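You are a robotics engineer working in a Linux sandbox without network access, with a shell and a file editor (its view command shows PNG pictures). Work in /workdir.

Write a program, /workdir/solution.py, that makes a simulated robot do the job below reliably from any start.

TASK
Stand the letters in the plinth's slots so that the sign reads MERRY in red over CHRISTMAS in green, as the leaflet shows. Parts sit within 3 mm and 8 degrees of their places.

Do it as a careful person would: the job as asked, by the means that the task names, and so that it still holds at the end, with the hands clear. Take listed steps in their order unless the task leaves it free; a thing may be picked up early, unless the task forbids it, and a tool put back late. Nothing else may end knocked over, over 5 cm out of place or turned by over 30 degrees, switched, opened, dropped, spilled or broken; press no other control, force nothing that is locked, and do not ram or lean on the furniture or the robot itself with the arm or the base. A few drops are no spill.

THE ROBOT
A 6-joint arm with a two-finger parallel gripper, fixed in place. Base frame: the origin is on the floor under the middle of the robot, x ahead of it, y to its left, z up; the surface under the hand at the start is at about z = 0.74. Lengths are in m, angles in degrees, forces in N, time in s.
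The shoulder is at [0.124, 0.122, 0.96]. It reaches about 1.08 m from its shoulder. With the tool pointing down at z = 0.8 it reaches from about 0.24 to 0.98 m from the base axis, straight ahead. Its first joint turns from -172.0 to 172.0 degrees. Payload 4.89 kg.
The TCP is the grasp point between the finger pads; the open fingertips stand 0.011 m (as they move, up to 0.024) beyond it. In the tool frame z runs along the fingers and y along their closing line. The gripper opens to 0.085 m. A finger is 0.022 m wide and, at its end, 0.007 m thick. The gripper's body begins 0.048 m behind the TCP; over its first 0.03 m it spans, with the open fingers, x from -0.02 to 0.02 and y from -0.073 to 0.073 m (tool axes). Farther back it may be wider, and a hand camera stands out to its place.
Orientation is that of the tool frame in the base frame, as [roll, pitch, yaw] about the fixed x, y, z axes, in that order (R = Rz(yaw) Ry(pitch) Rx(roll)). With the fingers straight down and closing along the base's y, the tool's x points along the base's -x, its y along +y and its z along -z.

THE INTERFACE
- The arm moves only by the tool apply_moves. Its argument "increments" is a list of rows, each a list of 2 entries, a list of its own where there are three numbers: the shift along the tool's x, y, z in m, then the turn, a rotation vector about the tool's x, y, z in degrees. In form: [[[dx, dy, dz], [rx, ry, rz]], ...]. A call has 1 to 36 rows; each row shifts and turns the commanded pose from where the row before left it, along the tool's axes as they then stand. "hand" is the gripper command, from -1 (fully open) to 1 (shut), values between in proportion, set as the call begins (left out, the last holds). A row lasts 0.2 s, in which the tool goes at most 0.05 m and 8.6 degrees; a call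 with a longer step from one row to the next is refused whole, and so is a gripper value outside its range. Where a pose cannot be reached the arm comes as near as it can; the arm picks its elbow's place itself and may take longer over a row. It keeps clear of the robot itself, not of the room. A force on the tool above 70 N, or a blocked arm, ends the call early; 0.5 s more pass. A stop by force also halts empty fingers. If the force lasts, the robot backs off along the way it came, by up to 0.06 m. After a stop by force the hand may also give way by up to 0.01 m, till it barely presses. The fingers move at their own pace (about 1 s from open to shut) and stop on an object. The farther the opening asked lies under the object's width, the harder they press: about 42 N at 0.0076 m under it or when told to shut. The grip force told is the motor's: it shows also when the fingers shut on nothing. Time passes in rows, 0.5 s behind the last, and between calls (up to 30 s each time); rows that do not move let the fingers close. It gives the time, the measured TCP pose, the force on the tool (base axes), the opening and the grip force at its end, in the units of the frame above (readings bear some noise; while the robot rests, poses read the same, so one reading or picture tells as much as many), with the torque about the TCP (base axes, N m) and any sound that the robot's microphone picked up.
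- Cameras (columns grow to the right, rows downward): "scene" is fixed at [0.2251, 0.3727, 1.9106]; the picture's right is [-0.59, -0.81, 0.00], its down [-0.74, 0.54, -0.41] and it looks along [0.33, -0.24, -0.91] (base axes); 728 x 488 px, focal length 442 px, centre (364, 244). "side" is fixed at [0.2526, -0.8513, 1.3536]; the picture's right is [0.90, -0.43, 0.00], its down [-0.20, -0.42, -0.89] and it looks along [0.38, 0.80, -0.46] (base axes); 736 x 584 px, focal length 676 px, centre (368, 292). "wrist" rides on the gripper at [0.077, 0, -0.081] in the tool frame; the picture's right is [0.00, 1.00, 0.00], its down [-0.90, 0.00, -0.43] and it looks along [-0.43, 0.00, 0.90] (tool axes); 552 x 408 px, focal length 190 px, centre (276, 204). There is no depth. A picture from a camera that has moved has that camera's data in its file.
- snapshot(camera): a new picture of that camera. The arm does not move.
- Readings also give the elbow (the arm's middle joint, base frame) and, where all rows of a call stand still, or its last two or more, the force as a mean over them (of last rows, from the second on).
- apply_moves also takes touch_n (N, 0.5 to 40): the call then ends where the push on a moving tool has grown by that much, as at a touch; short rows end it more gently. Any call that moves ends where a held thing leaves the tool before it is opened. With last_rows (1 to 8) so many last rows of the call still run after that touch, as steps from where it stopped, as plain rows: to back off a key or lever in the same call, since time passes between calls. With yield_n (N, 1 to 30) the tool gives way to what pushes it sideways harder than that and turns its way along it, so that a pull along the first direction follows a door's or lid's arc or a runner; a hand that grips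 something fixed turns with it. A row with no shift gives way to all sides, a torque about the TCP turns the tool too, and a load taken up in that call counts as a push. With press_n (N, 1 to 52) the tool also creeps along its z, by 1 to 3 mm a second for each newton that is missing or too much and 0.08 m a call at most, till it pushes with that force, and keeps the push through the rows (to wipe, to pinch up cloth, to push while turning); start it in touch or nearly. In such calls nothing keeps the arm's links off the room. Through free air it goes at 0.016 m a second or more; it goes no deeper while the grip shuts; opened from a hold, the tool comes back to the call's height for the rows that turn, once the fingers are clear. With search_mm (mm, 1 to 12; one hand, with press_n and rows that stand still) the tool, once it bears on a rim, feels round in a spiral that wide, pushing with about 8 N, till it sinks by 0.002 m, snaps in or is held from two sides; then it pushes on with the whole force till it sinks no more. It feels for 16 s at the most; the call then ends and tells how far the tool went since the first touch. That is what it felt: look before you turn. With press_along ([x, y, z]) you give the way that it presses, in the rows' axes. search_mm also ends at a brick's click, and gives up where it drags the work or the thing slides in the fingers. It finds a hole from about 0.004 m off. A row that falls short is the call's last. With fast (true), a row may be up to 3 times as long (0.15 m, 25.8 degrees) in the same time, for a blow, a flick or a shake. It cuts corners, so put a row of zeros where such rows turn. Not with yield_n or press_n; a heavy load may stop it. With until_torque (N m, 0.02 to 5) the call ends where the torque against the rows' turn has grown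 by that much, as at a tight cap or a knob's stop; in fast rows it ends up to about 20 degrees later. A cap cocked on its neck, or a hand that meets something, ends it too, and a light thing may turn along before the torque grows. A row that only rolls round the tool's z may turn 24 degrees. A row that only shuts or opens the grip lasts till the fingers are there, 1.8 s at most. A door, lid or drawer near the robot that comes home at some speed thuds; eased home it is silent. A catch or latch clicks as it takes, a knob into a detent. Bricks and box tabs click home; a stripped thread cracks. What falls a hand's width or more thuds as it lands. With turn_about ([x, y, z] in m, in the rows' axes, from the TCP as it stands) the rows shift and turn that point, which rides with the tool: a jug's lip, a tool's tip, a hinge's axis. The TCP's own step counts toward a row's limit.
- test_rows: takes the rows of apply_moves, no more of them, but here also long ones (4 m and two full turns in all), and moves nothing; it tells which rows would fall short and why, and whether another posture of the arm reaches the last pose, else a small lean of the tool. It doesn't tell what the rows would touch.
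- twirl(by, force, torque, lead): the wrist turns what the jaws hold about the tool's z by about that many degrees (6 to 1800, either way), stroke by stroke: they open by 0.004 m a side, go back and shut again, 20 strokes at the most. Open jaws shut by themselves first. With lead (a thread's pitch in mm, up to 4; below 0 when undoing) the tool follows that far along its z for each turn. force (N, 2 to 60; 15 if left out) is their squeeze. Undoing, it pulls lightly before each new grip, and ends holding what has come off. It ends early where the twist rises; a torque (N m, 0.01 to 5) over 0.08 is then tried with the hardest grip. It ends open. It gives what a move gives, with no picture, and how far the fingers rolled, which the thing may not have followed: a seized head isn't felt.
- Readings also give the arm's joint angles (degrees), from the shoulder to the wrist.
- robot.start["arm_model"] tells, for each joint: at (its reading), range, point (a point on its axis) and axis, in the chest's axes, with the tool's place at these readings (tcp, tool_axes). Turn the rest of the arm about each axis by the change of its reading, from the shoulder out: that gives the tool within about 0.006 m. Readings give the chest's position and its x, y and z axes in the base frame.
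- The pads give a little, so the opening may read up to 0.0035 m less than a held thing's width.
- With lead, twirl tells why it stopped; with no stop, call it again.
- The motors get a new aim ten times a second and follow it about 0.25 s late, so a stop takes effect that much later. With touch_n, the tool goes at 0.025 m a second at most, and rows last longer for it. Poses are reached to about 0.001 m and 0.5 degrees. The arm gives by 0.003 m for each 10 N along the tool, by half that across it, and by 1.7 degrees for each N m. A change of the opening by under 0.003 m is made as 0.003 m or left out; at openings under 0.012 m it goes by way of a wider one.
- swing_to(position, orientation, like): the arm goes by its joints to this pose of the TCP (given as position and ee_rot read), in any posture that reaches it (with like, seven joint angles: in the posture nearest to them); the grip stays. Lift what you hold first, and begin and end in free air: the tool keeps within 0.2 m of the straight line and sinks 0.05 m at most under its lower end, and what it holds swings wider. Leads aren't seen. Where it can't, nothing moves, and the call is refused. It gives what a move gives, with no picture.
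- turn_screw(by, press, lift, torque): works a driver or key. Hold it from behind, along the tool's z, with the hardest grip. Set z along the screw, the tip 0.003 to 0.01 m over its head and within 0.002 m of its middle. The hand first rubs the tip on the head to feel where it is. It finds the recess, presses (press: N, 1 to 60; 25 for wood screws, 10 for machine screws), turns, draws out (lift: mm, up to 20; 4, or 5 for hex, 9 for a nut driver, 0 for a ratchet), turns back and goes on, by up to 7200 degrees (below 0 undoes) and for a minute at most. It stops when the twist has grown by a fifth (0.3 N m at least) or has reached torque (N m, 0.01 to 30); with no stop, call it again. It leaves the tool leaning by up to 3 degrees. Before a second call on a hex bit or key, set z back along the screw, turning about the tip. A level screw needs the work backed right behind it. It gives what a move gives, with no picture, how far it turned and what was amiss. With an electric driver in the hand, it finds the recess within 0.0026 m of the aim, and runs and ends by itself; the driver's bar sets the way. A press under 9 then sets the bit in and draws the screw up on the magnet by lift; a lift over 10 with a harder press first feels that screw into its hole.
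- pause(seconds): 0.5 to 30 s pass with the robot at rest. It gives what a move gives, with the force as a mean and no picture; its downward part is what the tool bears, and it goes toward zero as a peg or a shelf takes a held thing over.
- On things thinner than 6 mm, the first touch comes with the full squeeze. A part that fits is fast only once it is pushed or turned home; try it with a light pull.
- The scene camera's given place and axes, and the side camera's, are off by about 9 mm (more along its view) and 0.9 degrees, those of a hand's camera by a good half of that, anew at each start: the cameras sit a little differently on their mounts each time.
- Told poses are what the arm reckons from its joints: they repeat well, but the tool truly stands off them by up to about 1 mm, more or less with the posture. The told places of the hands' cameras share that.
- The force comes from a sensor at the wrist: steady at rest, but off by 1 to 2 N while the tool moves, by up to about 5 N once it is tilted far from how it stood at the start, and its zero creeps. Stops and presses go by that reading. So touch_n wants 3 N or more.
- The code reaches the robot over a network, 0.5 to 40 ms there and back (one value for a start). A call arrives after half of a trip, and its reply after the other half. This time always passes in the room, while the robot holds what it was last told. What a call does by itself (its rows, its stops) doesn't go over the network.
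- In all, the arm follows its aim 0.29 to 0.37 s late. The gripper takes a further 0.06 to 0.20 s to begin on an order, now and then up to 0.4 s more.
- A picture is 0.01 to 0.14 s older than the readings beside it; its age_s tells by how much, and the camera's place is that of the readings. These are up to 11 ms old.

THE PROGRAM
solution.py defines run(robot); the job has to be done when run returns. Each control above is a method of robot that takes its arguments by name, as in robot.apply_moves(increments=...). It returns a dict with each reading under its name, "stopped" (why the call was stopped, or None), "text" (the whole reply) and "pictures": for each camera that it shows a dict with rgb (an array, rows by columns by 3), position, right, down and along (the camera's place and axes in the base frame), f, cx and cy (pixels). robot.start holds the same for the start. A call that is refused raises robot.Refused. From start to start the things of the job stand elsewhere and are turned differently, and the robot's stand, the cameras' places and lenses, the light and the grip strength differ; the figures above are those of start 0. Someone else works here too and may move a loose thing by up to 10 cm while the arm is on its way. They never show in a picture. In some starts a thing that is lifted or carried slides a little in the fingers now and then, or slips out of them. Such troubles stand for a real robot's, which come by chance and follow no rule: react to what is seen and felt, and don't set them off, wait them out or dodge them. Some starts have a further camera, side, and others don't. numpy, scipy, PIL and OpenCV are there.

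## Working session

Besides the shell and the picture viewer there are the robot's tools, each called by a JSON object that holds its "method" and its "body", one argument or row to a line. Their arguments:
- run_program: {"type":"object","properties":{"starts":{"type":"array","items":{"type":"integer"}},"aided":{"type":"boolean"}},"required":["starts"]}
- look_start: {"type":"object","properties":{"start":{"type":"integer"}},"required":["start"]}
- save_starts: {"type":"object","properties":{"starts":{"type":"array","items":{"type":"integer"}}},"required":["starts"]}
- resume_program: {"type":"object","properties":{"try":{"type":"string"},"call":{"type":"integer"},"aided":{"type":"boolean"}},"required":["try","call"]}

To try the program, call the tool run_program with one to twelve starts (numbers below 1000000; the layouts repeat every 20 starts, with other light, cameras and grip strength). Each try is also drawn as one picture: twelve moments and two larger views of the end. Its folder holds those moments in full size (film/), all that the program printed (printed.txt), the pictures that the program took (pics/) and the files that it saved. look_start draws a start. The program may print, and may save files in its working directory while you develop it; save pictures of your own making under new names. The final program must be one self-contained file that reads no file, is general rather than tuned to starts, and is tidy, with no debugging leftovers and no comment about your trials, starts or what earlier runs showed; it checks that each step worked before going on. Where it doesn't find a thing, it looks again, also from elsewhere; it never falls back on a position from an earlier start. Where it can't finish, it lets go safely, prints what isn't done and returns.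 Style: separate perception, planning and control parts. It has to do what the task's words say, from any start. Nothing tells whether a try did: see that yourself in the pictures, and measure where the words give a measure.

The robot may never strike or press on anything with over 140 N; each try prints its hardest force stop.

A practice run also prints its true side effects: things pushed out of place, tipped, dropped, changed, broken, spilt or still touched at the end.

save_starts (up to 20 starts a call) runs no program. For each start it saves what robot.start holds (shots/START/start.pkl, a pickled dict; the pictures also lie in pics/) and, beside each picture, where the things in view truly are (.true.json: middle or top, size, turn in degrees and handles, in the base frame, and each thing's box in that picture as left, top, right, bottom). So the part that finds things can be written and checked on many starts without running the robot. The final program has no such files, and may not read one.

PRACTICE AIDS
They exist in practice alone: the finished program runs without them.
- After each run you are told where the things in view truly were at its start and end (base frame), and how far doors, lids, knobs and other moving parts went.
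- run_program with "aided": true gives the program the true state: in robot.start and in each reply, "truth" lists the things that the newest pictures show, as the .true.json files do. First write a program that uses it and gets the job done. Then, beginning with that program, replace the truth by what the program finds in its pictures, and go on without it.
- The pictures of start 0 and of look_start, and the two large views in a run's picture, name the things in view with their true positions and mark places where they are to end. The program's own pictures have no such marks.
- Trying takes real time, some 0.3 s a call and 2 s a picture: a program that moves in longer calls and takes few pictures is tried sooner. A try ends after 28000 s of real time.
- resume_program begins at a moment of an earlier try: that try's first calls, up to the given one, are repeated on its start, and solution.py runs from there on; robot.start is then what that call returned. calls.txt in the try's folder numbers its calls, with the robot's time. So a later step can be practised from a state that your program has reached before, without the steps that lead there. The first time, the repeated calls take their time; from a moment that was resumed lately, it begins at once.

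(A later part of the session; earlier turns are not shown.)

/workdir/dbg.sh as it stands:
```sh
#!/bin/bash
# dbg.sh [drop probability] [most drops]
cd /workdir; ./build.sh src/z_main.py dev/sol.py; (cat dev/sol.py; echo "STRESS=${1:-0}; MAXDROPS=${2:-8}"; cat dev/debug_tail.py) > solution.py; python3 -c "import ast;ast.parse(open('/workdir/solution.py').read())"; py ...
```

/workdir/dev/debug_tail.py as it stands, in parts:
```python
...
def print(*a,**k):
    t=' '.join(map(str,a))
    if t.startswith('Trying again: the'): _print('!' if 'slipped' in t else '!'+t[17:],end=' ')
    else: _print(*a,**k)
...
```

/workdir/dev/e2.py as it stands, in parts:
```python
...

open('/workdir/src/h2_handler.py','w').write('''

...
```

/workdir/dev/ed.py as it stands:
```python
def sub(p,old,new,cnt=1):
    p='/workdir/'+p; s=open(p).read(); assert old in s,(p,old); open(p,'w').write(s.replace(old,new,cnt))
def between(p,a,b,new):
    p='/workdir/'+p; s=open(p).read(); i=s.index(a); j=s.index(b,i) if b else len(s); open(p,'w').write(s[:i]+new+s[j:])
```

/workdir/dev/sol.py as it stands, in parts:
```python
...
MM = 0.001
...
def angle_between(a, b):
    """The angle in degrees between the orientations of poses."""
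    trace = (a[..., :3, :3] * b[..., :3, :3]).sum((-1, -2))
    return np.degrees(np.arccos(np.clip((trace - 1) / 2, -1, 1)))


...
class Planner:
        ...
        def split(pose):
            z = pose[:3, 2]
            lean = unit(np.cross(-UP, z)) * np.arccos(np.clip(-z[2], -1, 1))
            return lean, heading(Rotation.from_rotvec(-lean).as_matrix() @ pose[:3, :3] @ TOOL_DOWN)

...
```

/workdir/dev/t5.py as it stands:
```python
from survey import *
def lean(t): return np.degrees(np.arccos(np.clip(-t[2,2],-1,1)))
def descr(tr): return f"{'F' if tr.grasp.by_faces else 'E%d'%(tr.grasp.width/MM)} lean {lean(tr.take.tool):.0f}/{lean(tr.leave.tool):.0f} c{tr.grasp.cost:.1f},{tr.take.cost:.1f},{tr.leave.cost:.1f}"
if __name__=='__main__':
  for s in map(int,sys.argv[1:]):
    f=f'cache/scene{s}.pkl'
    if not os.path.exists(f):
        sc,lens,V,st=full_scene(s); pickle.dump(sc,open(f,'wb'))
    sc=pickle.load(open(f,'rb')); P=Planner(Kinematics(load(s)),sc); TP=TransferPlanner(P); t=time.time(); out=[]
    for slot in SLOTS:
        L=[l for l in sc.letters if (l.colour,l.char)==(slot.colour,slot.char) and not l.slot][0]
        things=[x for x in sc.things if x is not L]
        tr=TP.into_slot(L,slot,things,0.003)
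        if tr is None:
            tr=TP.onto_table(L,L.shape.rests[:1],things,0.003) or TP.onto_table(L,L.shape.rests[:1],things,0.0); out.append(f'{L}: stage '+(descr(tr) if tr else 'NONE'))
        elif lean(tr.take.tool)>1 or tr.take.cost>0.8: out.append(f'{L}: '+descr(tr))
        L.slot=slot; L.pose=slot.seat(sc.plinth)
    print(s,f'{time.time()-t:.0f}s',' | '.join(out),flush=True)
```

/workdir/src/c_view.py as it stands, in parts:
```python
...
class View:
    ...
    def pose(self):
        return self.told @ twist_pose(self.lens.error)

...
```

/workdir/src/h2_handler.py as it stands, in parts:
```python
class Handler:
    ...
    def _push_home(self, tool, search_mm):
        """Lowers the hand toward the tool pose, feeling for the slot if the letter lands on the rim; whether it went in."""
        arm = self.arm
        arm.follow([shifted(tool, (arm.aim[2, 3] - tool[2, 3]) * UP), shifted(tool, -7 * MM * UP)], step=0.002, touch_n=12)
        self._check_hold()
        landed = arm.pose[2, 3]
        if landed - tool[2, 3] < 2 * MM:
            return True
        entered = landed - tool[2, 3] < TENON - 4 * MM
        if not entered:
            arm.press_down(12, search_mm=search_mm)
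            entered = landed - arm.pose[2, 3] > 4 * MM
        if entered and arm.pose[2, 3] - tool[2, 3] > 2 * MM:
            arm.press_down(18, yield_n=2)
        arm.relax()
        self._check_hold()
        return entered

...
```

```bash
cd /workdir/dev; export OMP_NUM_THREADS=1 OPENBLAS_NUM_THREADS=1; cat > e.py <<'EOF'
from ed import *
sub('src/h2_handler.py','''            entered = landed - arm.pose[2, 3] > 4 * MM
''','''            # A letter that topples on the rim sinks too, but it turns the hand with it.
            entered = landed - arm.pose[2, 3] > 4 * MM and angle_between(arm.pose, tool) < 5
''')
EOF
python3 e.py; cd ..; ./dbg.sh; cat dev/t8.py; cat src/c_view.py
```

```text
from t5 import *
def dry(sc,kin,verbose=True):
    P=Planner(kin,sc); St=Strategy(P); out=[]; pose=make_pose((0.55,0.1,0.95),TOOL_DOWN); ok=True
    def do(tr):
        nonlocal pose,ok
        L=tr.letter; note=''
        if P.route(pose,tr.take.outside,tr.take.opening) is None: note+=' NOROUTE1'
        sc.letters.remove(L); held=to_world(inverse(tr.grasp.pose),L.shape.skin)
        if P.route(shifted(tr.take.tool,LIFT*UP),shifted(tr.leave.tool,LIFT*UP),tr.grasp.width,held) is None: note+=' NOROUTE2'
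        sc.letters.append(L); L.pose=tr.goal; L.slot=tr.slot; L.staged=True; pose=tr.leave.outside
        ok&=not note
        if not tr.slot or note or tr.take.cost>1.5 or tr.leave.cost>1.7: out.append(f"{L}: {'slot' if tr.slot else 'table t%.0f'%L.tilt} {descr(tr)}{note}")
    for L in St.would_be_shut_in():
        out.append(f'early {L}'); tr=St.next_move(L,None)
        if tr: do(tr)
    for slot in SLOTS:
        for k in range(6):
            L=St.choose(slot); tr=St.next_move(L,slot)
            if tr is None: out.append(f'{L} NONE'); ok=False; break
            do(tr)
            if tr.slot: break
        else: out.append('LOOP'); ok=False
    return ok,out
if __name__=='__main__':
  for s in map(int,sys.argv[1:]):
    sc=pickle.load(open(f'cache/scene{s}.pkl','rb')); t=time.time(); sc.failed_grasps=[]
    for l in sc.letters: l.staged=False; l.failures=0
    ok,out=dry(sc,Kinematics(load(s))); print(s,ok,f'{time.time()-t:.0f}s',' | '.join(out),flush=True)
# ======================================================================================
# Perception: pictures, the camera's calibration, the plinth and the leaflet
# ======================================================================================


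def sample(image, pixels, outside=0.0):
    """The image's values at subpixel places of any shape (..., 2)."""
    flat = pixels.reshape(-1, 2).astype(np.float32)
    padded = np.zeros((len(flat) // 1024 + 1, 1024, 2), np.float32)
    padded.reshape(-1, 2)[:len(flat)] = flat
    values = cv2.remap(image, padded, None, cv2.INTER_LINEAR, borderMode=cv2.BORDER_CONSTANT, borderValue=outside)
    return values.reshape((-1,) + image.shape[2:])[:len(flat)].reshape(pixels.shape[:-1] + image.shape[2:])


def ramp(values, low, high):
    return np.clip((values - low) / (high - low), 0, 1)


def told_pose(picture):
    axes = np.stack([picture["right"], picture["down"], picture["along"]], 1)
    return make_pose(picture["position"], Rotation.from_matrix(axes).as_matrix())


class Lens:
    """What all pictures of the hand camera share: its optics, its mount and its colour cast."""

    def __init__(self, picture, tool):
        self.f = picture["f"]
        self.centre = np.array([picture["cx"], picture["cy"]]) - 0.5
        self.size = picture["rgb"].shape[:2]
        self.matrix = np.array([[self.f, 0, self.centre[0]], [0, self.f, self.centre[1]], [0, 0, 1]])
        pixels = np.dstack([*np.indices(self.size)[::-1], np.ones(self.size)])
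        self.rays = unit(pixels @ inverse(self.matrix).T).astype(np.float32)
        self.told_mount = inverse(tool) @ told_pose(picture)
        self.error = np.zeros(6)
        self.calibrated = False
        self.table_tint = self._common_tint([picture["rgb"]])
        self._masks = {}

    @staticmethod
    def _common_tint(pictures):
        """The most common greyish tint in the upper half of the pictures, which is the table's."""
        rgb = np.vstack([cv2.blur(p[:len(p) // 2], (5, 5))[::4, ::4].reshape(-1, 3) for p in pictures]).astype(float)
        rgb = rgb[(rgb.min(1) > 50) & (rgb.max(1) < 235)]
        tint = np.log(rgb[:, ::2] / rgb[:, 1:2])
        counts, red, blue = np.histogram2d(*tint.T, bins=100, range=[(-0.35, 0.35)] * 2)
        i, j = np.unravel_index(ndimage.gaussian_filter(counts, 1.5).argmax(), counts.shape)
        near = np.abs(tint - [red[i], blue[j]]).max(1) < 0.03
        return np.insert(np.exp(np.median(tint[near], axis=0)), 1, 1.0).astype(np.float32)

    def adopt(self, error, views):
        self.error, self.calibrated, self._masks = error, True, {}
        self.table_tint = self._common_tint([view.rgb for view in views])
        for view in views:
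            view.forget()

    @property
    def mount(self):
        return self.told_mount @ twist_pose(self.error)

    def pixels(self, points):
        """Where points given in the camera's frame show."""
        return points[..., :2] * (self.f / np.maximum(points[..., 2:], 1e-3)) + self.centre

    def past_hand(self, opening):
        """1 where the picture shows something other than the gripper, else 0."""
        hand = hand_at(opening)
        if hand not in self._masks:
            mask = np.ones(self.size, np.uint8)
            for prism in hand.prisms:
                outline = cv2.convexHull(np.round(self.pixels(to_local(self.mount, prism))).astype(np.int32))
                cv2.fillConvexPoly(mask, outline, 0)
            self._masks[hand] = cv2.erode(mask, np.ones((3, 3), np.uint8), iterations=1 if self.calibrated else 16)
        return self._masks[hand]


class View:
    """One picture of the hand camera."""

    def __init__(self, lens, picture, opening):
        self.lens, self.rgb, self.opening = lens, picture["rgb"], opening
        self.told = told_pose(picture)
        self.tool = self.told @ inverse(lens.told_mount)

    def forget(self):
        for name in ("pose", "clear", "exposure", "paint", "wood"):
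            self.__dict__.pop(name, None)

    @cached_property
    def pose(self):
        return self.told @ twist_pose(self.lens.error)

    @property
    def eye(self):
        return self.pose[:3, 3]

    def project(self, points):
        return self.lens.pixels(to_local(self.pose, points))

    @cached_property
    def clear(self):
        return self.lens.past_hand(self.opening)

    def shows(self, points, blockers=()):
        seen = sample(self.clear, self.project(points)) > 0
        for box in blockers:
            seen &= ~box.hides(self.eye, points)
        return seen

    def _balanced(self):
        return self.rgb.astype(np.float32) / self.lens.table_tint

    @cached_property
    def exposure(self):
        """The grey level of the table."""
        rgb = self._balanced()[::3, ::3][self.clear[::3, ::3] > 0]
        grey = np.ptp(rgb, axis=1) < 0.07 * rgb[:, 1]
        return float(np.median(rgb[grey, 1] if grey.sum() > 200 else rgb[:, 1])) + 1.0

    @property
    def brightness(self):
        return self._balanced().mean(-1) / np.float32(self.exposure)

    @property
    def greyness(self):
        """How far each pixel has the table's tint, from 0 to 1."""
        r, g, b = cv2.split(cv2.GaussianBlur(self._balanced(), (0, 0), 0.6))
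        level = (r + g + b) / 3 + 12
        return ramp(np.abs(r - b) / level, 0.17, 0.11) * ramp(np.abs(g - (r + b) / 2) / level, 0.08, 0.05)

    @cached_property
    def wood(self):
        """How far each pixel has the warm tint of wood, from 0 to 255."""
        r, g, b = cv2.split(self._balanced())
        warm = (r - b) / (r + 15)
        return (255 * ramp(warm, 0.07, 0.2) * ramp((g - b) / (np.abs(r - b) + 2), 0.12, 0.28)).astype(np.uint8)

    @cached_property
    def paint(self):
        """For each colour of paint, how far each pixel has it, from 0 to 255."""
        r, g, b = cv2.split(self._balanced())
        greenness = (g - (r + b) / 2) / ((r + g + b) / 3 + 12)
        red = ramp(-greenness, 0.06, 0.28)
        green = ramp(greenness - 0.08 * np.maximum(r - b, 0) / (r + 12), 0.04, 0.22) * ramp(g, 200, 160)
        return {"red": (255 * red).astype(np.uint8), "green": (255 * green).astype(np.uint8)}


def search_on_table(views, clues, low, high, headings, table):
    """The best score, and the pose on the table at which the clues gather it.

    A clue is a function that gives an image for a view, with the points (x, y, z, weight) at which that is read.
    """
    cell = 3 * MM
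    rim = int(max(np.hypot(x, y) for _, pattern in clues for x, y, _, _ in pattern) / cell) + 2
    nx, ny = ((np.array(high) - low) / cell).astype(int)
    xs, ys = low[0] + np.arange(-rim, nx + rim) * cell, low[1] + np.arange(-rim, ny + rim) * cell
    layers = []
    for image_of, pattern in clues:
        images, pattern = [image_of(view) for view in views], np.reshape(pattern, (-1, 4))
        for height in np.unique(pattern[:, 2]):
            plane = grid(xs, ys, [table + height])
            total, count = 0.0, 0.3
            for view, image in zip(views, images):
                seen = view.shows(plane)
                total, count = total + seen * sample(image, view.project(plane)), count + seen
            layers.append(((total / count).reshape(len(xs), len(ys)).astype(np.float32), pattern[pattern[:, 2] == height]))
    best = (-np.inf, None)
    for yaw in headings:
        score = np.zeros((nx, ny), np.float32)
        for layer, points in layers:
            offsets = np.round(points[:, :3] @ turn("z", yaw).T / cell).astype(int) + rim
            for (i, j, _), weight in zip(offsets, points[:, 3]):
                score += np.float32(weight) * layer[i:i + nx, j:j + ny]
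        i, j = np.unravel_index(score.argmax(), score.shape)
        if score[i, j] > best[0]:
            best = (float(score[i, j]), make_pose((xs[i + rim], ys[j + rim], table), turn("z", yaw)))
    return best


def find_plinth(views, empty, table, low=(0.42, -0.35), high=(0.92, 0.55)):
    """A rough pose of the plinth from its pale outline, its dark empty slots and the letters in the others, or None."""
    pale, paint = [], {}
    for slot in SLOTS:
        x, y, z = slot.middle
        share = 1.0 / len(SLOTS)
        if slot in empty:
            pale += [(x, y + d, z, -share / 2) for d in (-0.004, 0.004)]
            pale += [(x + dx, y + dy, z, share / 4) for dx, dy in ((0.015, 0), (-0.015, 0), (0, 0.023), (0, -0.023))]
        else:
            along, up = grid(steps(-0.021, 0.021, 0.003), (0.03, 0.05)).T
            inside = shape_of(slot.char).flat_distance(np.column_stack([along, up + TENON]), shape_of(slot.char).paint_field) < 0
            paint.setdefault(slot.colour, []).extend(
                (x, y - a, z + u, share * (hit / inside.sum() - 0.4 / len(inside))) for a, u, hit in zip(along, up, inside))
    (x0, y0, _), (x1, y1, top) = PLINTH_BLOCKS[0]
    rim = [(x0, y, 1, 0) for y in steps(y0 + 0.02, y1 - 0.02, 0.04)]
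    rim += [(x, y, 0, -np.sign(y)) for x in steps(x0 + 0.01, x1 - 0.01, 0.02) for y in (y0, y1)]
    pale += [(x + s * dx * 0.007, y + s * dy * 0.007, top, s / len(rim)) for x, y, dx, dy in rim for s in (-1, 1)]
    clues = [(lambda view: np.clip(view.brightness - 1, -0.5, 0.5) + view.wood * np.float32(0.3 / 255), pale)]
    clues += [(lambda view, colour=colour: view.paint[colour] / np.float32(255), paint[colour]) for colour in paint]
    score, pose = search_on_table(views, clues, low, high, steps(-45, 45, 1.5), table)
    return pose if score > 0.45 else None


def find_leaflet(views, plinth):
    """The pose of the leaflet from the edges of its white board, or None."""
    pattern = []
    for y in steps(-0.19, 0.19, 0.025):
        pattern += [(0.006, y, 0.006, 1.0), (-0.008, y, 0.0, -1.0)]
    for z, side in itertools.product(steps(0.02, 0.14, 0.02), (-1, 1)):
        x = z * LEAFLET_RUN / LEAFLET_HEIGHT
        pattern += [(x, side * (LEAFLET_HALF - 0.006), z, 1.0), (x, side * (LEAFLET_HALF + 0.008), z, -1.0)]
    clue = (lambda view: np.clip(view.brightness, 0.8, 1.4) - view.wood * np.float32(0.3 / 255), pattern)
    x, y, table = plinth[:3, 3]
    score, pose = search_on_table(views, [clue], (x + 0.075, y - 0.2), (x + 0.3, y + 0.2), steps(-24, 24, 2), table)
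    return pose if score > 0.04 * len(pattern) else None


def slot_marks(view):
    """The middles of dark, slot-sized patches on bright wood."""
    red = view.rgb[..., 0].astype(np.float32)
    around = cv2.morphologyEx(red, cv2.MORPH_CLOSE, np.ones((23, 23)))
    dark = (red < 0.68 * around) & (around > 0.9 * view.exposure) & (view.clear > 0)
    _, _, stats, middles = cv2.connectedComponentsWithStats(dark.astype(np.uint8))
    area = stats[:, 4]
    return middles[(area > 15) & (area < 900) & (area > 0.4 * stats[:, 2] * stats[:, 3])]


def plinth_edges(slots, outline):
    """Points on the rims of slots and on the plinth's upper edges, each with the way into the wood."""
    edges = []
    for slot, side in itertools.product(slots, (-1, 1)):
        x, y, z = slot.middle
        edges += [(x + side * SLOT_HALF[0], y + t * SLOT_HALF[1], z, side, 0, 0) for t in (-0.6, -0.2, 0.2, 0.6)]
        edges += [(x + t * SLOT_HALF[0], y + side * SLOT_HALF[1], z, 0, side, 0) for t in (-0.4, 0, 0.4)]
    if outline:
        (x0, y0, _), (x1, y1, z) = PLINTH_BLOCKS[0]
        edges += [(x0, y, z, 1, 0, 0) for y in steps(y0 + 0.01, y1 - 0.01, 0.01)]
        edges += [(x, y, z, 0, -np.sign(y), 0) for x in steps(x0 + 0.005, x1 - 0.005, 0.01) for y in (y0, y1)]
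    edges = np.array(edges)
    return edges[:, :3], edges[:, 3:]


def measure_edges(view, points, inward, reach, blockers):
    """Finds, near where the points show, the step up to bright wood: which are found, where, and the normals."""
    at = view.project(points)
    along = unit(view.project(points + np.cross(UP, inward) * MM) - at)
    normal = along[:, ::-1] * [1, -1]
    normal *= np.sign(dot(view.project(points + inward * MM) - at, normal))[:, None]
    offsets = np.arange(-reach - 2, reach + 2.01, 0.25)
    lines = at[:, None] + offsets[:, None] * normal[:, None]
    profile = sample(view.rgb[..., 0].astype(np.float32), lines)
    rise = np.maximum(profile[:, 4:] - profile[:, :-4], 0)
    peak = (rise * np.exp(-(offsets[2:-2] / (2 * reach)) ** 2))[:, 6:-6].argmax(1) + 6
    window = np.take_along_axis(rise, peak[:, None] + np.arange(-5, 6), 1)
    place = offsets[2:-2][peak] + (window ** 2 @ np.arange(-5, 6)) / ((window ** 2).sum(1) + 1e-6) * 0.25
    found = (window.max(1) > 0.1 * view.exposure) & (np.abs(place) < reach - 0.2)
    found &= view.shows(points + 2 * MM * UP, blockers) & (sample(view.clear, lines[:, [0, -1]]).min(1) > 0)
    for paint in view.paint.values():
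        found &= sample(paint, lines[:, ::2]).max(1) < 128
    return found, at + place[:, None] * normal, normal


def moved_on_table(pose, change):
    """The pose after a shift along its axes and, last in the list, a turn about its z in radians."""
    shift = np.zeros(3)
    shift[:len(change) - 1] = change[:-1]
    return pose @ make_pose(shift, turn("z", np.degrees(change[-1])))


def calibrate(lens, views, plinth):
    """Fits the camera's mount and the plinth's pose to the slots in all views; the pose, or None."""
    middles = np.array([slot.middle for slot in SLOTS])
    marks = [slot_marks(view) for view in views]

    def shown(view, state, points):
        world = to_world(moved_on_table(plinth, state[6:]), points)
        return lens.pixels(to_local(view.told @ twist_pose(state[:6]), world))

    def solve(misfit, state, scale):
        prior = np.r_[[1 / 0.01] * 3, [1 / 0.02] * 3, 0, 0, 1 / 0.01, 0] * 0.2
        return least_squares(lambda s: np.r_[misfit(s), s * prior], state, loss="cauchy", f_scale=scale, x_scale=0.01)

    state = np.r_[lens.error, np.zeros(4)]
    for radius in (16, 8, 3):
        pairs = []
        for view, found in zip(views, marks):
            if len(found):
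                apart = np.linalg.norm(shown(view, state, middles)[:, None] - found, axis=2)
                near = (apart.min(1) < radius) & (apart.argmin(0)[apart.argmin(1)] == np.arange(len(middles)))
                if near.sum() >= 3:
                    pairs.append((view, middles[near], found[apart.argmin(1)[near]]))
        if len(pairs) < 5:
            return None
        state = solve(lambda s: np.concatenate([(shown(v, s, p) - q).ravel() for v, p, q in pairs]), state, radius / 6).x

    points, inward = plinth_edges(SLOTS, outline=False)
    for _ in range(2):
        lens.adopt(state[:6], views)
        pose = moved_on_table(plinth, state[6:])
        seen = [(view, *measure_edges(view, to_world(pose, points), inward @ pose[:3, :3].T, 2.0, plinth_boxes(pose)))
                for view, _, _ in pairs]
        fit = solve(lambda s: np.concatenate([dot(shown(v, s, points[ok]) - at[ok], n[ok]) for v, ok, at, n in seen]),
                    state, 0.4)
        state = fit.x
    lens.adopt(state[:6], views)
    return moved_on_table(plinth, state[6:]) if len(fit.fun) > 300 and np.median(np.abs(fit.fun)) < 0.5 else None
```

```bash
cd /workdir; cat src/d1_letters.py
```

```text
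# ======================================================================================
# Perception: the letters
# ======================================================================================


WOOD, PAINT = 1, 2
LEAST_AGREEMENT = 0.6
HEAP_SIZE = 4000  # points; a larger lump of paint is not a letter
LEANING = [turn("y", roll) @ turn("z", spin) for roll in (30, 60, 90, 120, 150)
           for spin in np.arange(0, 360, 30 / np.sin(np.radians(roll)))]


class Patch:
    """Part of a picture, turned toward one place and scaled so that a letter there has a fixed size."""

    SIZE = 176
    CELL = 0.65 * MM
    MIDDLE = (SIZE - 1) / 2

    def __init__(self, view, centre, colour, blockers=(), others=(), cloud=None):
        along = unit(centre - view.eye)
        right = unit(np.cross(view.pose[:3, 1], along))
        self.pose = make_pose(view.eye, np.stack([right, np.cross(along, right), along], 1))
        self.range = np.linalg.norm(centre - view.eye)
        self.f = self.range / self.CELL
        self.pixel = self.range / view.lens.f * (along @ view.pose[:3, 2]) ** 1.5
        self.weight = 1 / (self.pixel / MM + 0.3) ** 2
        to_patch = np.array([[self.f, 0, self.MIDDLE], [0, self.f, self.MIDDLE], [0, 0, 1]])
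        warp = view.lens.matrix @ view.pose[:3, :3].T @ self.pose[:3, :3] @ inverse(to_patch)

        def cut(image):
            return cv2.warpPerspective(image, warp, (self.SIZE,) * 2, flags=cv2.INTER_LINEAR | cv2.WARP_INVERSE_MAP)

        self.paint, self.wood = cut(view.paint[colour]) / np.float32(255), cut(view.wood) / np.float32(255)
        hidden = (sum(cut(paint) for name, paint in view.paint.items() if name != colour) > 100).astype(np.uint8)
        coarse = grid(*[np.arange(1.5, self.SIZE, 4) - self.MIDDLE] * 2)[:, ::-1] * self.CELL
        coarse = to_world(self.pose, np.insert(coarse, 2, self.range, axis=1))
        for box in blockers:
            hidden |= np.kron(box.hides(view.eye, coarse).reshape(self.SIZE // 4, -1), np.ones((4, 4), np.uint8))
        for other in others:
            ahead = to_local(self.pose, other.middle)
            if ahead[2] > 0.03 and np.abs(ahead[:2]).max() < 0.045 + ahead[2] * self.MIDDLE / self.f:
                labels = self.draw(other.shape, other.pose)
                if ahead[2] < self.range:
                    hidden |= labels > 0
                elif other.colour == colour:
                    hidden |= labels == PAINT
        if cloud is not None:
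            at = np.round(self.project(cloud)).astype(int)
            at = at[((at >= 0) & (at < self.SIZE)).all(1)]
            dots = np.zeros_like(hidden)
            dots[at[:, 1], at[:, 0]] = 1
            hidden |= cv2.dilate(dots, np.ones((9, 9), np.uint8))
        rim = 2 * int(self.pixel / self.CELL) + 3
        hidden = cv2.dilate(hidden, np.ones((rim, rim), np.uint8))
        self.valid = ((cut(view.clear) > 0) & (hidden == 0)).astype(np.float32)

    def project(self, points):
        local = to_local(self.pose, points)
        return local[..., :2] * (self.f / np.maximum(local[..., 2:], 1e-3)) + self.MIDDLE

    def draw(self, shape, pose):
        """The letter as it would show: WOOD, PAINT or 0 for each pixel."""
        labels = np.zeros((self.SIZE,) * 2, np.uint8)
        eye = to_local(pose, self.pose[:3, 3])
        parts = [([BASE_OUTLINE], WOOD), (shape.outlines, PAINT)]
        for outlines, label in parts if eye[2] > BAR_TOP else parts[::-1]:
            rims = [np.round(np.clip(self.project(to_world(pose, on_layers(o))), -999, 999) * 16).astype(np.int32)
                    .reshape(2, -1, 2) for o in outlines]
            cv2.fillPoly(labels, [rim[int(eye[1] > 0)] for rim in rims], label, shift=4)
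            for front, back in rims:
                for quad in np.stack([front, back, np.roll(back, 1, 0), np.roll(front, 1, 0)], 1):
                    cv2.fillConvexPoly(labels, quad, label, shift=4)
        return labels

    def soften(self, mask):
        return cv2.GaussianBlur(mask.astype(np.float32), (0, 0), 0.6 * self.pixel / self.CELL)

    def contour_misfit(self, shape, pose, reach):
        """Points on the letter's contour, the outward direction at each, and how far out the pictured contour lies."""
        labels = self.draw(shape, pose)
        offsets = np.linspace(-1, 1, 13) * max(reach, 1.6 * self.pixel) / self.CELL
        found = []
        for (points, along), label, seen in ((shape.paint_edges, PAINT, self.paint), (shape.wood_edges, WOOD, self.wood)):
            points = to_world(pose, points)
            at = self.project(points)
            normal = unit(self.project(points + along @ pose[:3, :3].T * MM) - at)[:, ::-1] * [1, -1]
            solid = (labels >= label).astype(np.float32)
            step = sample(solid, at - 1.6 * normal) - sample(solid, at + 1.6 * normal)
            on = np.abs(step) > 0.85
            points, at, normal = points[on], at[on], normal[on] * np.sign(step[on])[:, None]
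            seen = seen if label == PAINT else np.maximum(seen, self.paint)
            lines = sample(np.dstack([seen, self.soften(solid), self.valid]), at[:, None] + offsets[:, None] * normal[:, None])
            good = (lines[..., 2].min(1) > 0.5) & (lines[:, -1, 0] < (0.98 if label == PAINT else 0.3))
            if label == WOOD:
                good &= (lines[:, 0, 0] > 0.7) & (sample(labels, at - 1.6 * normal) == WOOD)
            shift = (lines[..., 0] - lines[..., 1]).sum(1) * (offsets[1] - offsets[0]) * self.CELL
            found.append((points[good], normal[good] @ self.pose[:3, :2].T, shift[good], np.full(good.sum(), label)))
        return [np.concatenate(part) for part in zip(*found)]

    def shown_share(self, shape, pose):
        """The share of the letter's paint that nothing would hide."""
        paint = self.draw(shape, pose) == PAINT
        return (self.valid * paint).sum() / (paint.sum() + 1)

    def overlap(self, shape, pose):
        """The areas in which picture and letter agree and disagree."""
        labels = self.draw(shape, pose)
        paint, wood = self.soften(labels == PAINT), self.soften(labels == WOOD)
        near = self.valid * (cv2.blur((labels > 0).astype(np.float32), (41, 41)) > 0.01)
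        wrong = np.maximum(np.abs(paint - self.paint) - 0.25, 0) / 0.75
        bare = np.maximum(wood - self.wood - self.paint - 0.25, 0) / 0.75
        return (near * np.minimum(paint, self.paint)).sum(), (near * (wrong + 0.5 * bare)).sum()


def patches_of(views, centre, colour, count, blockers=(), others=(), cloud=None):
    """Patches from the views that show the place best and from different sides."""
    around = centre + grid(*[(-0.015, 0.015)] * 3)
    rays = np.array([view.eye - centre for view in views])
    worth = np.array([view.shows(around, blockers).mean() for view in views]) ** 2 / (dot(rays, rays) + 0.01)
    worth[np.linalg.norm(rays, axis=1) > 0.65] = 0
    patches = []
    while len(patches) < count and (worth > 0.3).any():
        best = worth.argmax()
        patches.append(Patch(views[best], centre, colour, blockers, others, cloud))
        worth *= 1 - 0.6 * ramp(unit(rays) @ unit(rays[best]), 0.85, 1.0)
        worth[best] = 0
    return patches


def robust_solve(rows, values, weights, scale):
    """Damped least squares that distrusts misfits beyond the scale."""
    change = np.zeros(rows.shape[1])
    for _ in range(4):
        trust = weights / (1 + ((values - rows @ change) / scale) ** 2)
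        change = np.linalg.solve((rows.T * trust) @ rows + 0.5 * np.eye(len(change)), (rows.T * trust) @ values)
    return change


def fit_pose(patches, shape, pose, freedom=np.eye(6), reaches=(5, 4, 3, 2, 1.5)):
    """Draws the pose onto the pictured contours. The rows of freedom are the shifts and turns that it may make."""
    lever = np.r_[1, 1, 1, [1 / 0.03] * 3]
    for reach in np.array(reaches) * MM:
        middle = to_world(pose, LETTER_MIDDLE)
        rows, shifts, weights = [], [], []
        for patch in patches:
            points, normals, shift, labels = patch.contour_misfit(shape, pose, reach)
            swell = [(labels == label) * patch.pixel / MM for label in (WOOD, PAINT)]
            rows.append(np.column_stack([np.hstack([normals, np.cross(points - middle, normals)]) * lever @ freedom.T, *swell]))
            shifts.append(shift)
            weights.append(patch.weight * np.where(labels == PAINT, 1.0, 0.5))
        change = robust_solve(np.vstack(rows), np.concatenate(shifts), np.concatenate(weights), 0.4 * reach)
        twist = change[:-2] @ freedom * lever
        pose = make_pose(middle) @ twist_pose(twist) @ make_pose(-middle) @ pose
    return pose


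def agreement(patches, shape, pose):
    """How well the letter at this pose explains the pictures, from 0 to 1."""
    right, wrong = sum(patch.weight * np.array(patch.overlap(shape, pose)) for patch in patches)
    return right / (right + wrong + 30)


def score_of(reading):
    return reading[0]


def at_rest(pose):
    """The pose made exactly upright or flat if it nearly is, and the freedom that is then left to it."""
    for axis in (pose[:3, 2], pose[:3, 1], -pose[:3, 1]):
        if axis[2] > np.cos(np.radians(3.5)):
            middle = to_world(pose, LETTER_MIDDLE)
            level = twist_pose(np.r_[0, 0, 0, np.cross(axis, UP)])
            return make_pose(middle) @ level @ make_pose(-middle) @ pose, np.eye(6)[[0, 1, 2, 5]]
    return pose, np.eye(6)


def settle_pose(patches, shape, pose):
    """The best fit near a pose, and its agreement."""
    pose, freedom = at_rest(fit_pose(patches, shape, pose, reaches=(4, 3, 2, 2)))
    pose = fit_pose(patches, shape, pose, freedom, (1.5, 1.5))
    return agreement(patches, shape, pose), pose


class Volume:
    """A grid over part of the table, into which pictures are cast."""

    def __init__(self, low, high, heights, cell):
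        self.low, self.cell, self.heights = np.array(low[:2], float), cell, np.array(heights)
        self.size = tuple(np.ceil((np.array(high[:2]) - self.low) / cell).astype(int))

    def points(self, cells):
        return np.column_stack([self.low + cells[:, 1:] * self.cell, self.heights[cells[:, 0]]])

    def cast(self, view, images, blockers):
        """The values that the images have at each cell, weighted by nearness; zero where the cell is hidden."""
        rays = view.lens.rays @ view.pose[:3, :3].T.astype(np.float32)
        drop = np.maximum(-rays[..., 2], 1e-3)
        reach = (view.eye[2] - self.heights[0]) / drop
        weight = view.clear * (reach < 0.75) * np.minimum(0.33 / reach, 1) ** 2
        layers = (np.dstack(images) * weight[..., None]).astype(np.float32)
        hit = np.full(drop.shape, -1, np.float32)
        for box in blockers:
            hit = np.maximum(hit, box.entry_height(view.eye, rays))
        camera = view.lens.matrix @ inverse(view.pose)[:3]
        for height in self.heights:
            warp = camera @ [[0, self.cell, self.low[0]], [self.cell, 0, self.low[1]], [0, 0, height], [0, 0, 1]]
            yield cv2.warpPerspective(cv2.copyTo(layers, (hit < height).view(np.uint8)), warp, self.size[::-1],
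                                      flags=cv2.INTER_LINEAR | cv2.WARP_INVERSE_MAP)

    def gather(self, views, images_of, blockers):
        total = None
        for view in views:
            images = images_of(view)
            if total is None:
                total = np.zeros((len(self.heights), *self.size, len(images)), np.float32)
            for layer, cast in zip(total, self.cast(view, images, blockers)):
                layer += cast
        return total


def paint_clouds(views, low, high, table, blockers):
    """For each colour, the points that have it in nearly all views."""
    def images_of(view):
        red, green = (view.paint[colour] / np.float32(255) for colour in ("red", "green"))
        return [red, 1 - green, green, 1 - red]

    volume = Volume(low, high, table + np.arange(2 * MM, 0.15, 3 * MM), 3 * MM)
    total = volume.gather(views, images_of, blockers)
    return {colour: volume.points(np.argwhere(total[..., k] > 0.75 * total[..., k + 1] + 0.25))
            for colour, k in (("red", 0), ("green", 2))}


def lumps(cloud):
    """The cloud's connected parts."""
    if not len(cloud):
        return []
    cells = tuple(np.round((cloud - cloud.min(0)) / (3 * MM)).astype(int).T)
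    filled = np.zeros([c.max() + 1 for c in cells], bool)
    filled[cells] = True
    labels = ndimage.label(filled, np.ones((3, 3, 3)))[0][cells]
    return [cloud[labels == k] for k in np.flatnonzero(np.bincount(labels) >= 50)]


def rough_poses(lump, shape, table, leaning):
    """Resting poses, and leaning ones if asked, by how much of the letter lies in the lump."""
    low = lump.min(0) - 0.06
    filled = np.zeros(np.ceil((lump.max(0) + 0.06 - low) / (3 * MM)).astype(int), np.float32)
    filled[tuple(np.round((lump - low) / (3 * MM)).astype(int).T)] = 1
    filled = ndimage.gaussian_filter(filled, 0.9)
    spread = np.maximum(np.ptp(lump, axis=0) / 2 - 0.022, 3 * MM)
    places = lump.mean(0) + grid(*[steps(-s, s, max(3 * MM, s / 4)) for s in spread])
    core = shape.core[::3] - shape.core.mean(0)
    found = []
    for k, rest in enumerate(shape.rests + LEANING * leaning):
        rotations = turn("z", np.arange(0, 360, 12.0)[:, None]) @ rest
        cells = np.round((places[:, None, None] - low + core @ rotations.transpose(0, 2, 1)) / (3 * MM)).astype(int)
        score = filled[cells[..., 0], cells[..., 1], cells[..., 2]].mean(-1)
        lowest = ((shape.skin - shape.core.mean(0)) @ rest[2]).min()
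        score -= 20 * np.maximum(table - 3 * MM - places[:, 2:] - lowest, 0) + 0.03 * (k > 0)
        best = score.max(0)
        for j in np.flatnonzero((best >= np.roll(best, 1)) & (best >= np.roll(best, -1))):
            place = places[score[:, j].argmax()] - rotations[j] @ shape.core.mean(0)
            found.append((best[j], make_pose(place, rotations[j])))
    return sorted(found, key=lambda item: -item[0])


def readings_of(lump, chars, patches, table, leaning):
    """For each of these letters, the pose that explains the lump best, with its agreement."""
    readings = {}
    for char in chars:
        shape = shape_of(char)
        rough = [pose for _, pose in rough_poses(lump, shape, table, leaning)[:40 if leaning else 10]]
        rough.sort(key=lambda pose: -agreement(patches[:4], shape, pose))
        fits = [fit_pose(patches[:4], shape, pose, reaches=(5, 4, 3)) for pose in rough[:8 if leaning else 3]]
        readings[char] = max(((agreement(patches, shape, pose), pose) for pose in fits), key=score_of)
    best = max(score for score, _ in readings.values())
    for char, (score, pose) in readings.items():
        if score > best - 0.15:
            readings[char] = settle_pose(patches, shape_of(char), pose)
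    return readings


def find_letters(views, clouds, wanted, known, table, blockers, leaning):
    """Finds as many as it can of the wanted letters (colour, char) in the clouds, apart from the known ones."""
    least = LEAST_AGREEMENT if leaning else 0.75
    found = []
    for colour, cloud in clouds.items():
        chars = [char for paint, char in wanted if paint == colour]
        for letter in known:
            cloud = cloud[letter.distance(cloud) > 5 * MM]
        queue = [lump for lump in lumps(cloud) if len(lump) < HEAP_SIZE]
        all_readings = []
        while queue and chars:
            lump = queue.pop()
            apart = cloud[((cloud < lump.min(0) - 4 * MM) | (cloud > lump.max(0) + 4 * MM)).any(1)]
            patches = patches_of(views, lump.mean(0), colour, 8, blockers, known, apart[::1 + len(apart) // 20000])
            if len(patches) < 2:
                continue
            readings = readings_of(lump, set(chars) if leaning else ALPHABETS[colour], patches, table, leaning)
            char = max(readings, key=lambda c: readings[c][0])
            if readings[char][0] > least:
                all_readings.append(readings)
                queue += lumps(lump[Letter(colour, char, readings[char][1]).distance(lump) > 7 * MM])
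        if all_readings:
            scores = np.array([[readings[char][0] for char in chars] for readings in all_readings])
            best = np.array([max(readings.values(), key=score_of)[0] for readings in all_readings])
            fair = (scores > least) & (scores > best[:, None] - 0.1)
            found += [Letter(colour, chars[j], all_readings[i][chars[j]][1])
                      for i, j in zip(*linear_sum_assignment(-scores * fair)) if fair[i, j]]
    return found
```

```bash
cd /workdir; export OMP_NUM_THREADS=1 OPENBLAS_NUM_THREADS=1; (cd dev; nohup python3 t8.py 0 1 2 3 4 5 6 7 8 9 > o1.txt 2>&1 &) ; (cd dev; nohup python3 t8.py 10 11 12 13 14 15 16 17 18 19 > o2.txt 2>&1 &); awk 'length>125{print FILENAME":"FNR": "length}' src/*.py; python3 - <<'EOF'
import ast,re,collections
src=open('/workdir/dev/sol.py').read()
t=ast.parse(src)
names=collections.Counter(re.findall(r'[A-Za-z_][A-Za-z_0-9]*',src))
for n in ast.walk(t):
    if isinstance(n,(ast.FunctionDef,ast.ClassDef)) and names[n.name]<2: print('unused',n.name)
    if isinstance(n,ast.Name) and isinstance(n.ctx,ast.Store) and names[n.id]<2: print('unused var',n.id,n.lineno)
    if isinstance(n,ast.Attribute) and isinstance(n.ctx,ast.Store) and names[n.attr]<2: print('unused attr',n.attr,n.lineno)
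    if isinstance(n,(ast.Import,ast.ImportFrom)):
        for a in n.names:
            if names[(a.asname or a.name).split('.')[-1]]<2: print('unused import',a.name)
    if isinstance(n,ast.FunctionDef):
        used={x.id for x in ast.walk(n) if isinstance(x,ast.Name) and isinstance(x.ctx,ast.Load)}
        for x in ast.walk(n):
            if isinstance(x,ast.Name) and isinstance(x.ctx,ast.Store) and x.id not in used and x.id!='_': print('local unused',n.name,x.id,x.lineno)
        for a in n.args.args:
            if a.arg not in used and a.arg!='self': print('arg unused',n.name,a.arg)
print(len(src),len(src.splitlines()))
EOF
grep -n -B3 -A1 '^# =====' dev/sol.py | head -90
```

```text
src/c_view.py:191: 129
src/d1_letters.py:93: 127
src/d1_letters.py:149: 128
src/d2_scene.py:239: 126
src/e_plan.py:144: 131
src/f_grasp.py:33: 127
src/f_grasp.py:134: 127
src/f_grasp.py:204: 128
src/f_grasp.py:260: 126
src/f_grasp.py:292: 130
src/f_grasp.py:294: 128
src/f_grasp.py:342: 126
src/h1_lookout.py:57: 127
local unused gather layer 938
local unused gather layer 939
local unused sight row 1494
local unused sight row 1496
123028 2478
18-from scipy.spatial import ConvexHull
19-from scipy.spatial.transform import Rotation
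20-
21:# ======================================================================================
22-# Geometry
23:# ======================================================================================
24-
--
130-        return np.where(meets, eye[2] + near * rays[..., 2], -1.0)
131-
132-
133:# ======================================================================================
134-# The shapes of the parts and of the hand
135:# ======================================================================================
136-
--
411-    return _hand_at(int(round(np.clip(opening, 0, Hand.MAX_OPENING) / MM)))
412-
413-
414:# ======================================================================================
415-# Perception: pictures, the camera's calibration, the plinth and the leaflet
416:# ======================================================================================
417-
--
719-    return moved_on_table(plinth, state[6:]) if len(fit.fun) > 300 and np.median(np.abs(fit.fun)) < 0.5 else None
720-
721-
722:# ======================================================================================
723-# Perception: the letters
724:# ======================================================================================
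725-
--
1060-    return plinth if fitting.sum() > max(8, 0.3 * expected) else None
1061-
1062-
1063:# ======================================================================================
1064-# Perception: the scene as a whole
1065:# ======================================================================================
1066-
--
1309-            if len(near):
1310-                gaps[near] = np.minimum(gaps[near], thing.distance(points[near]) - radii[near])
1311-    return gaps.reshape(shape)
1312:# ======================================================================================
1313-# Planning: reach, clearance, routes and viewpoints
1314:# ======================================================================================
1315-
--
1559-
1560-
1561-
1562:# ======================================================================================
1563-# Planning: grasps and transfers
1564:# ======================================================================================
1565-
--
1991-                    found.append(letter)
1992-            placed.append(replace(letter, pose=slot.seat(self.scene.plinth)))
1993-        return found
1994:# ======================================================================================
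1995-# Control
1996:# ======================================================================================
1997-
--
2393-        raise Mishap(f"the {self.letter} did not go into its slot", arm.pose[:3, 3])
2394-
2395-
2396:# ======================================================================================
2397-# The job
2398:# ======================================================================================
2399-
```

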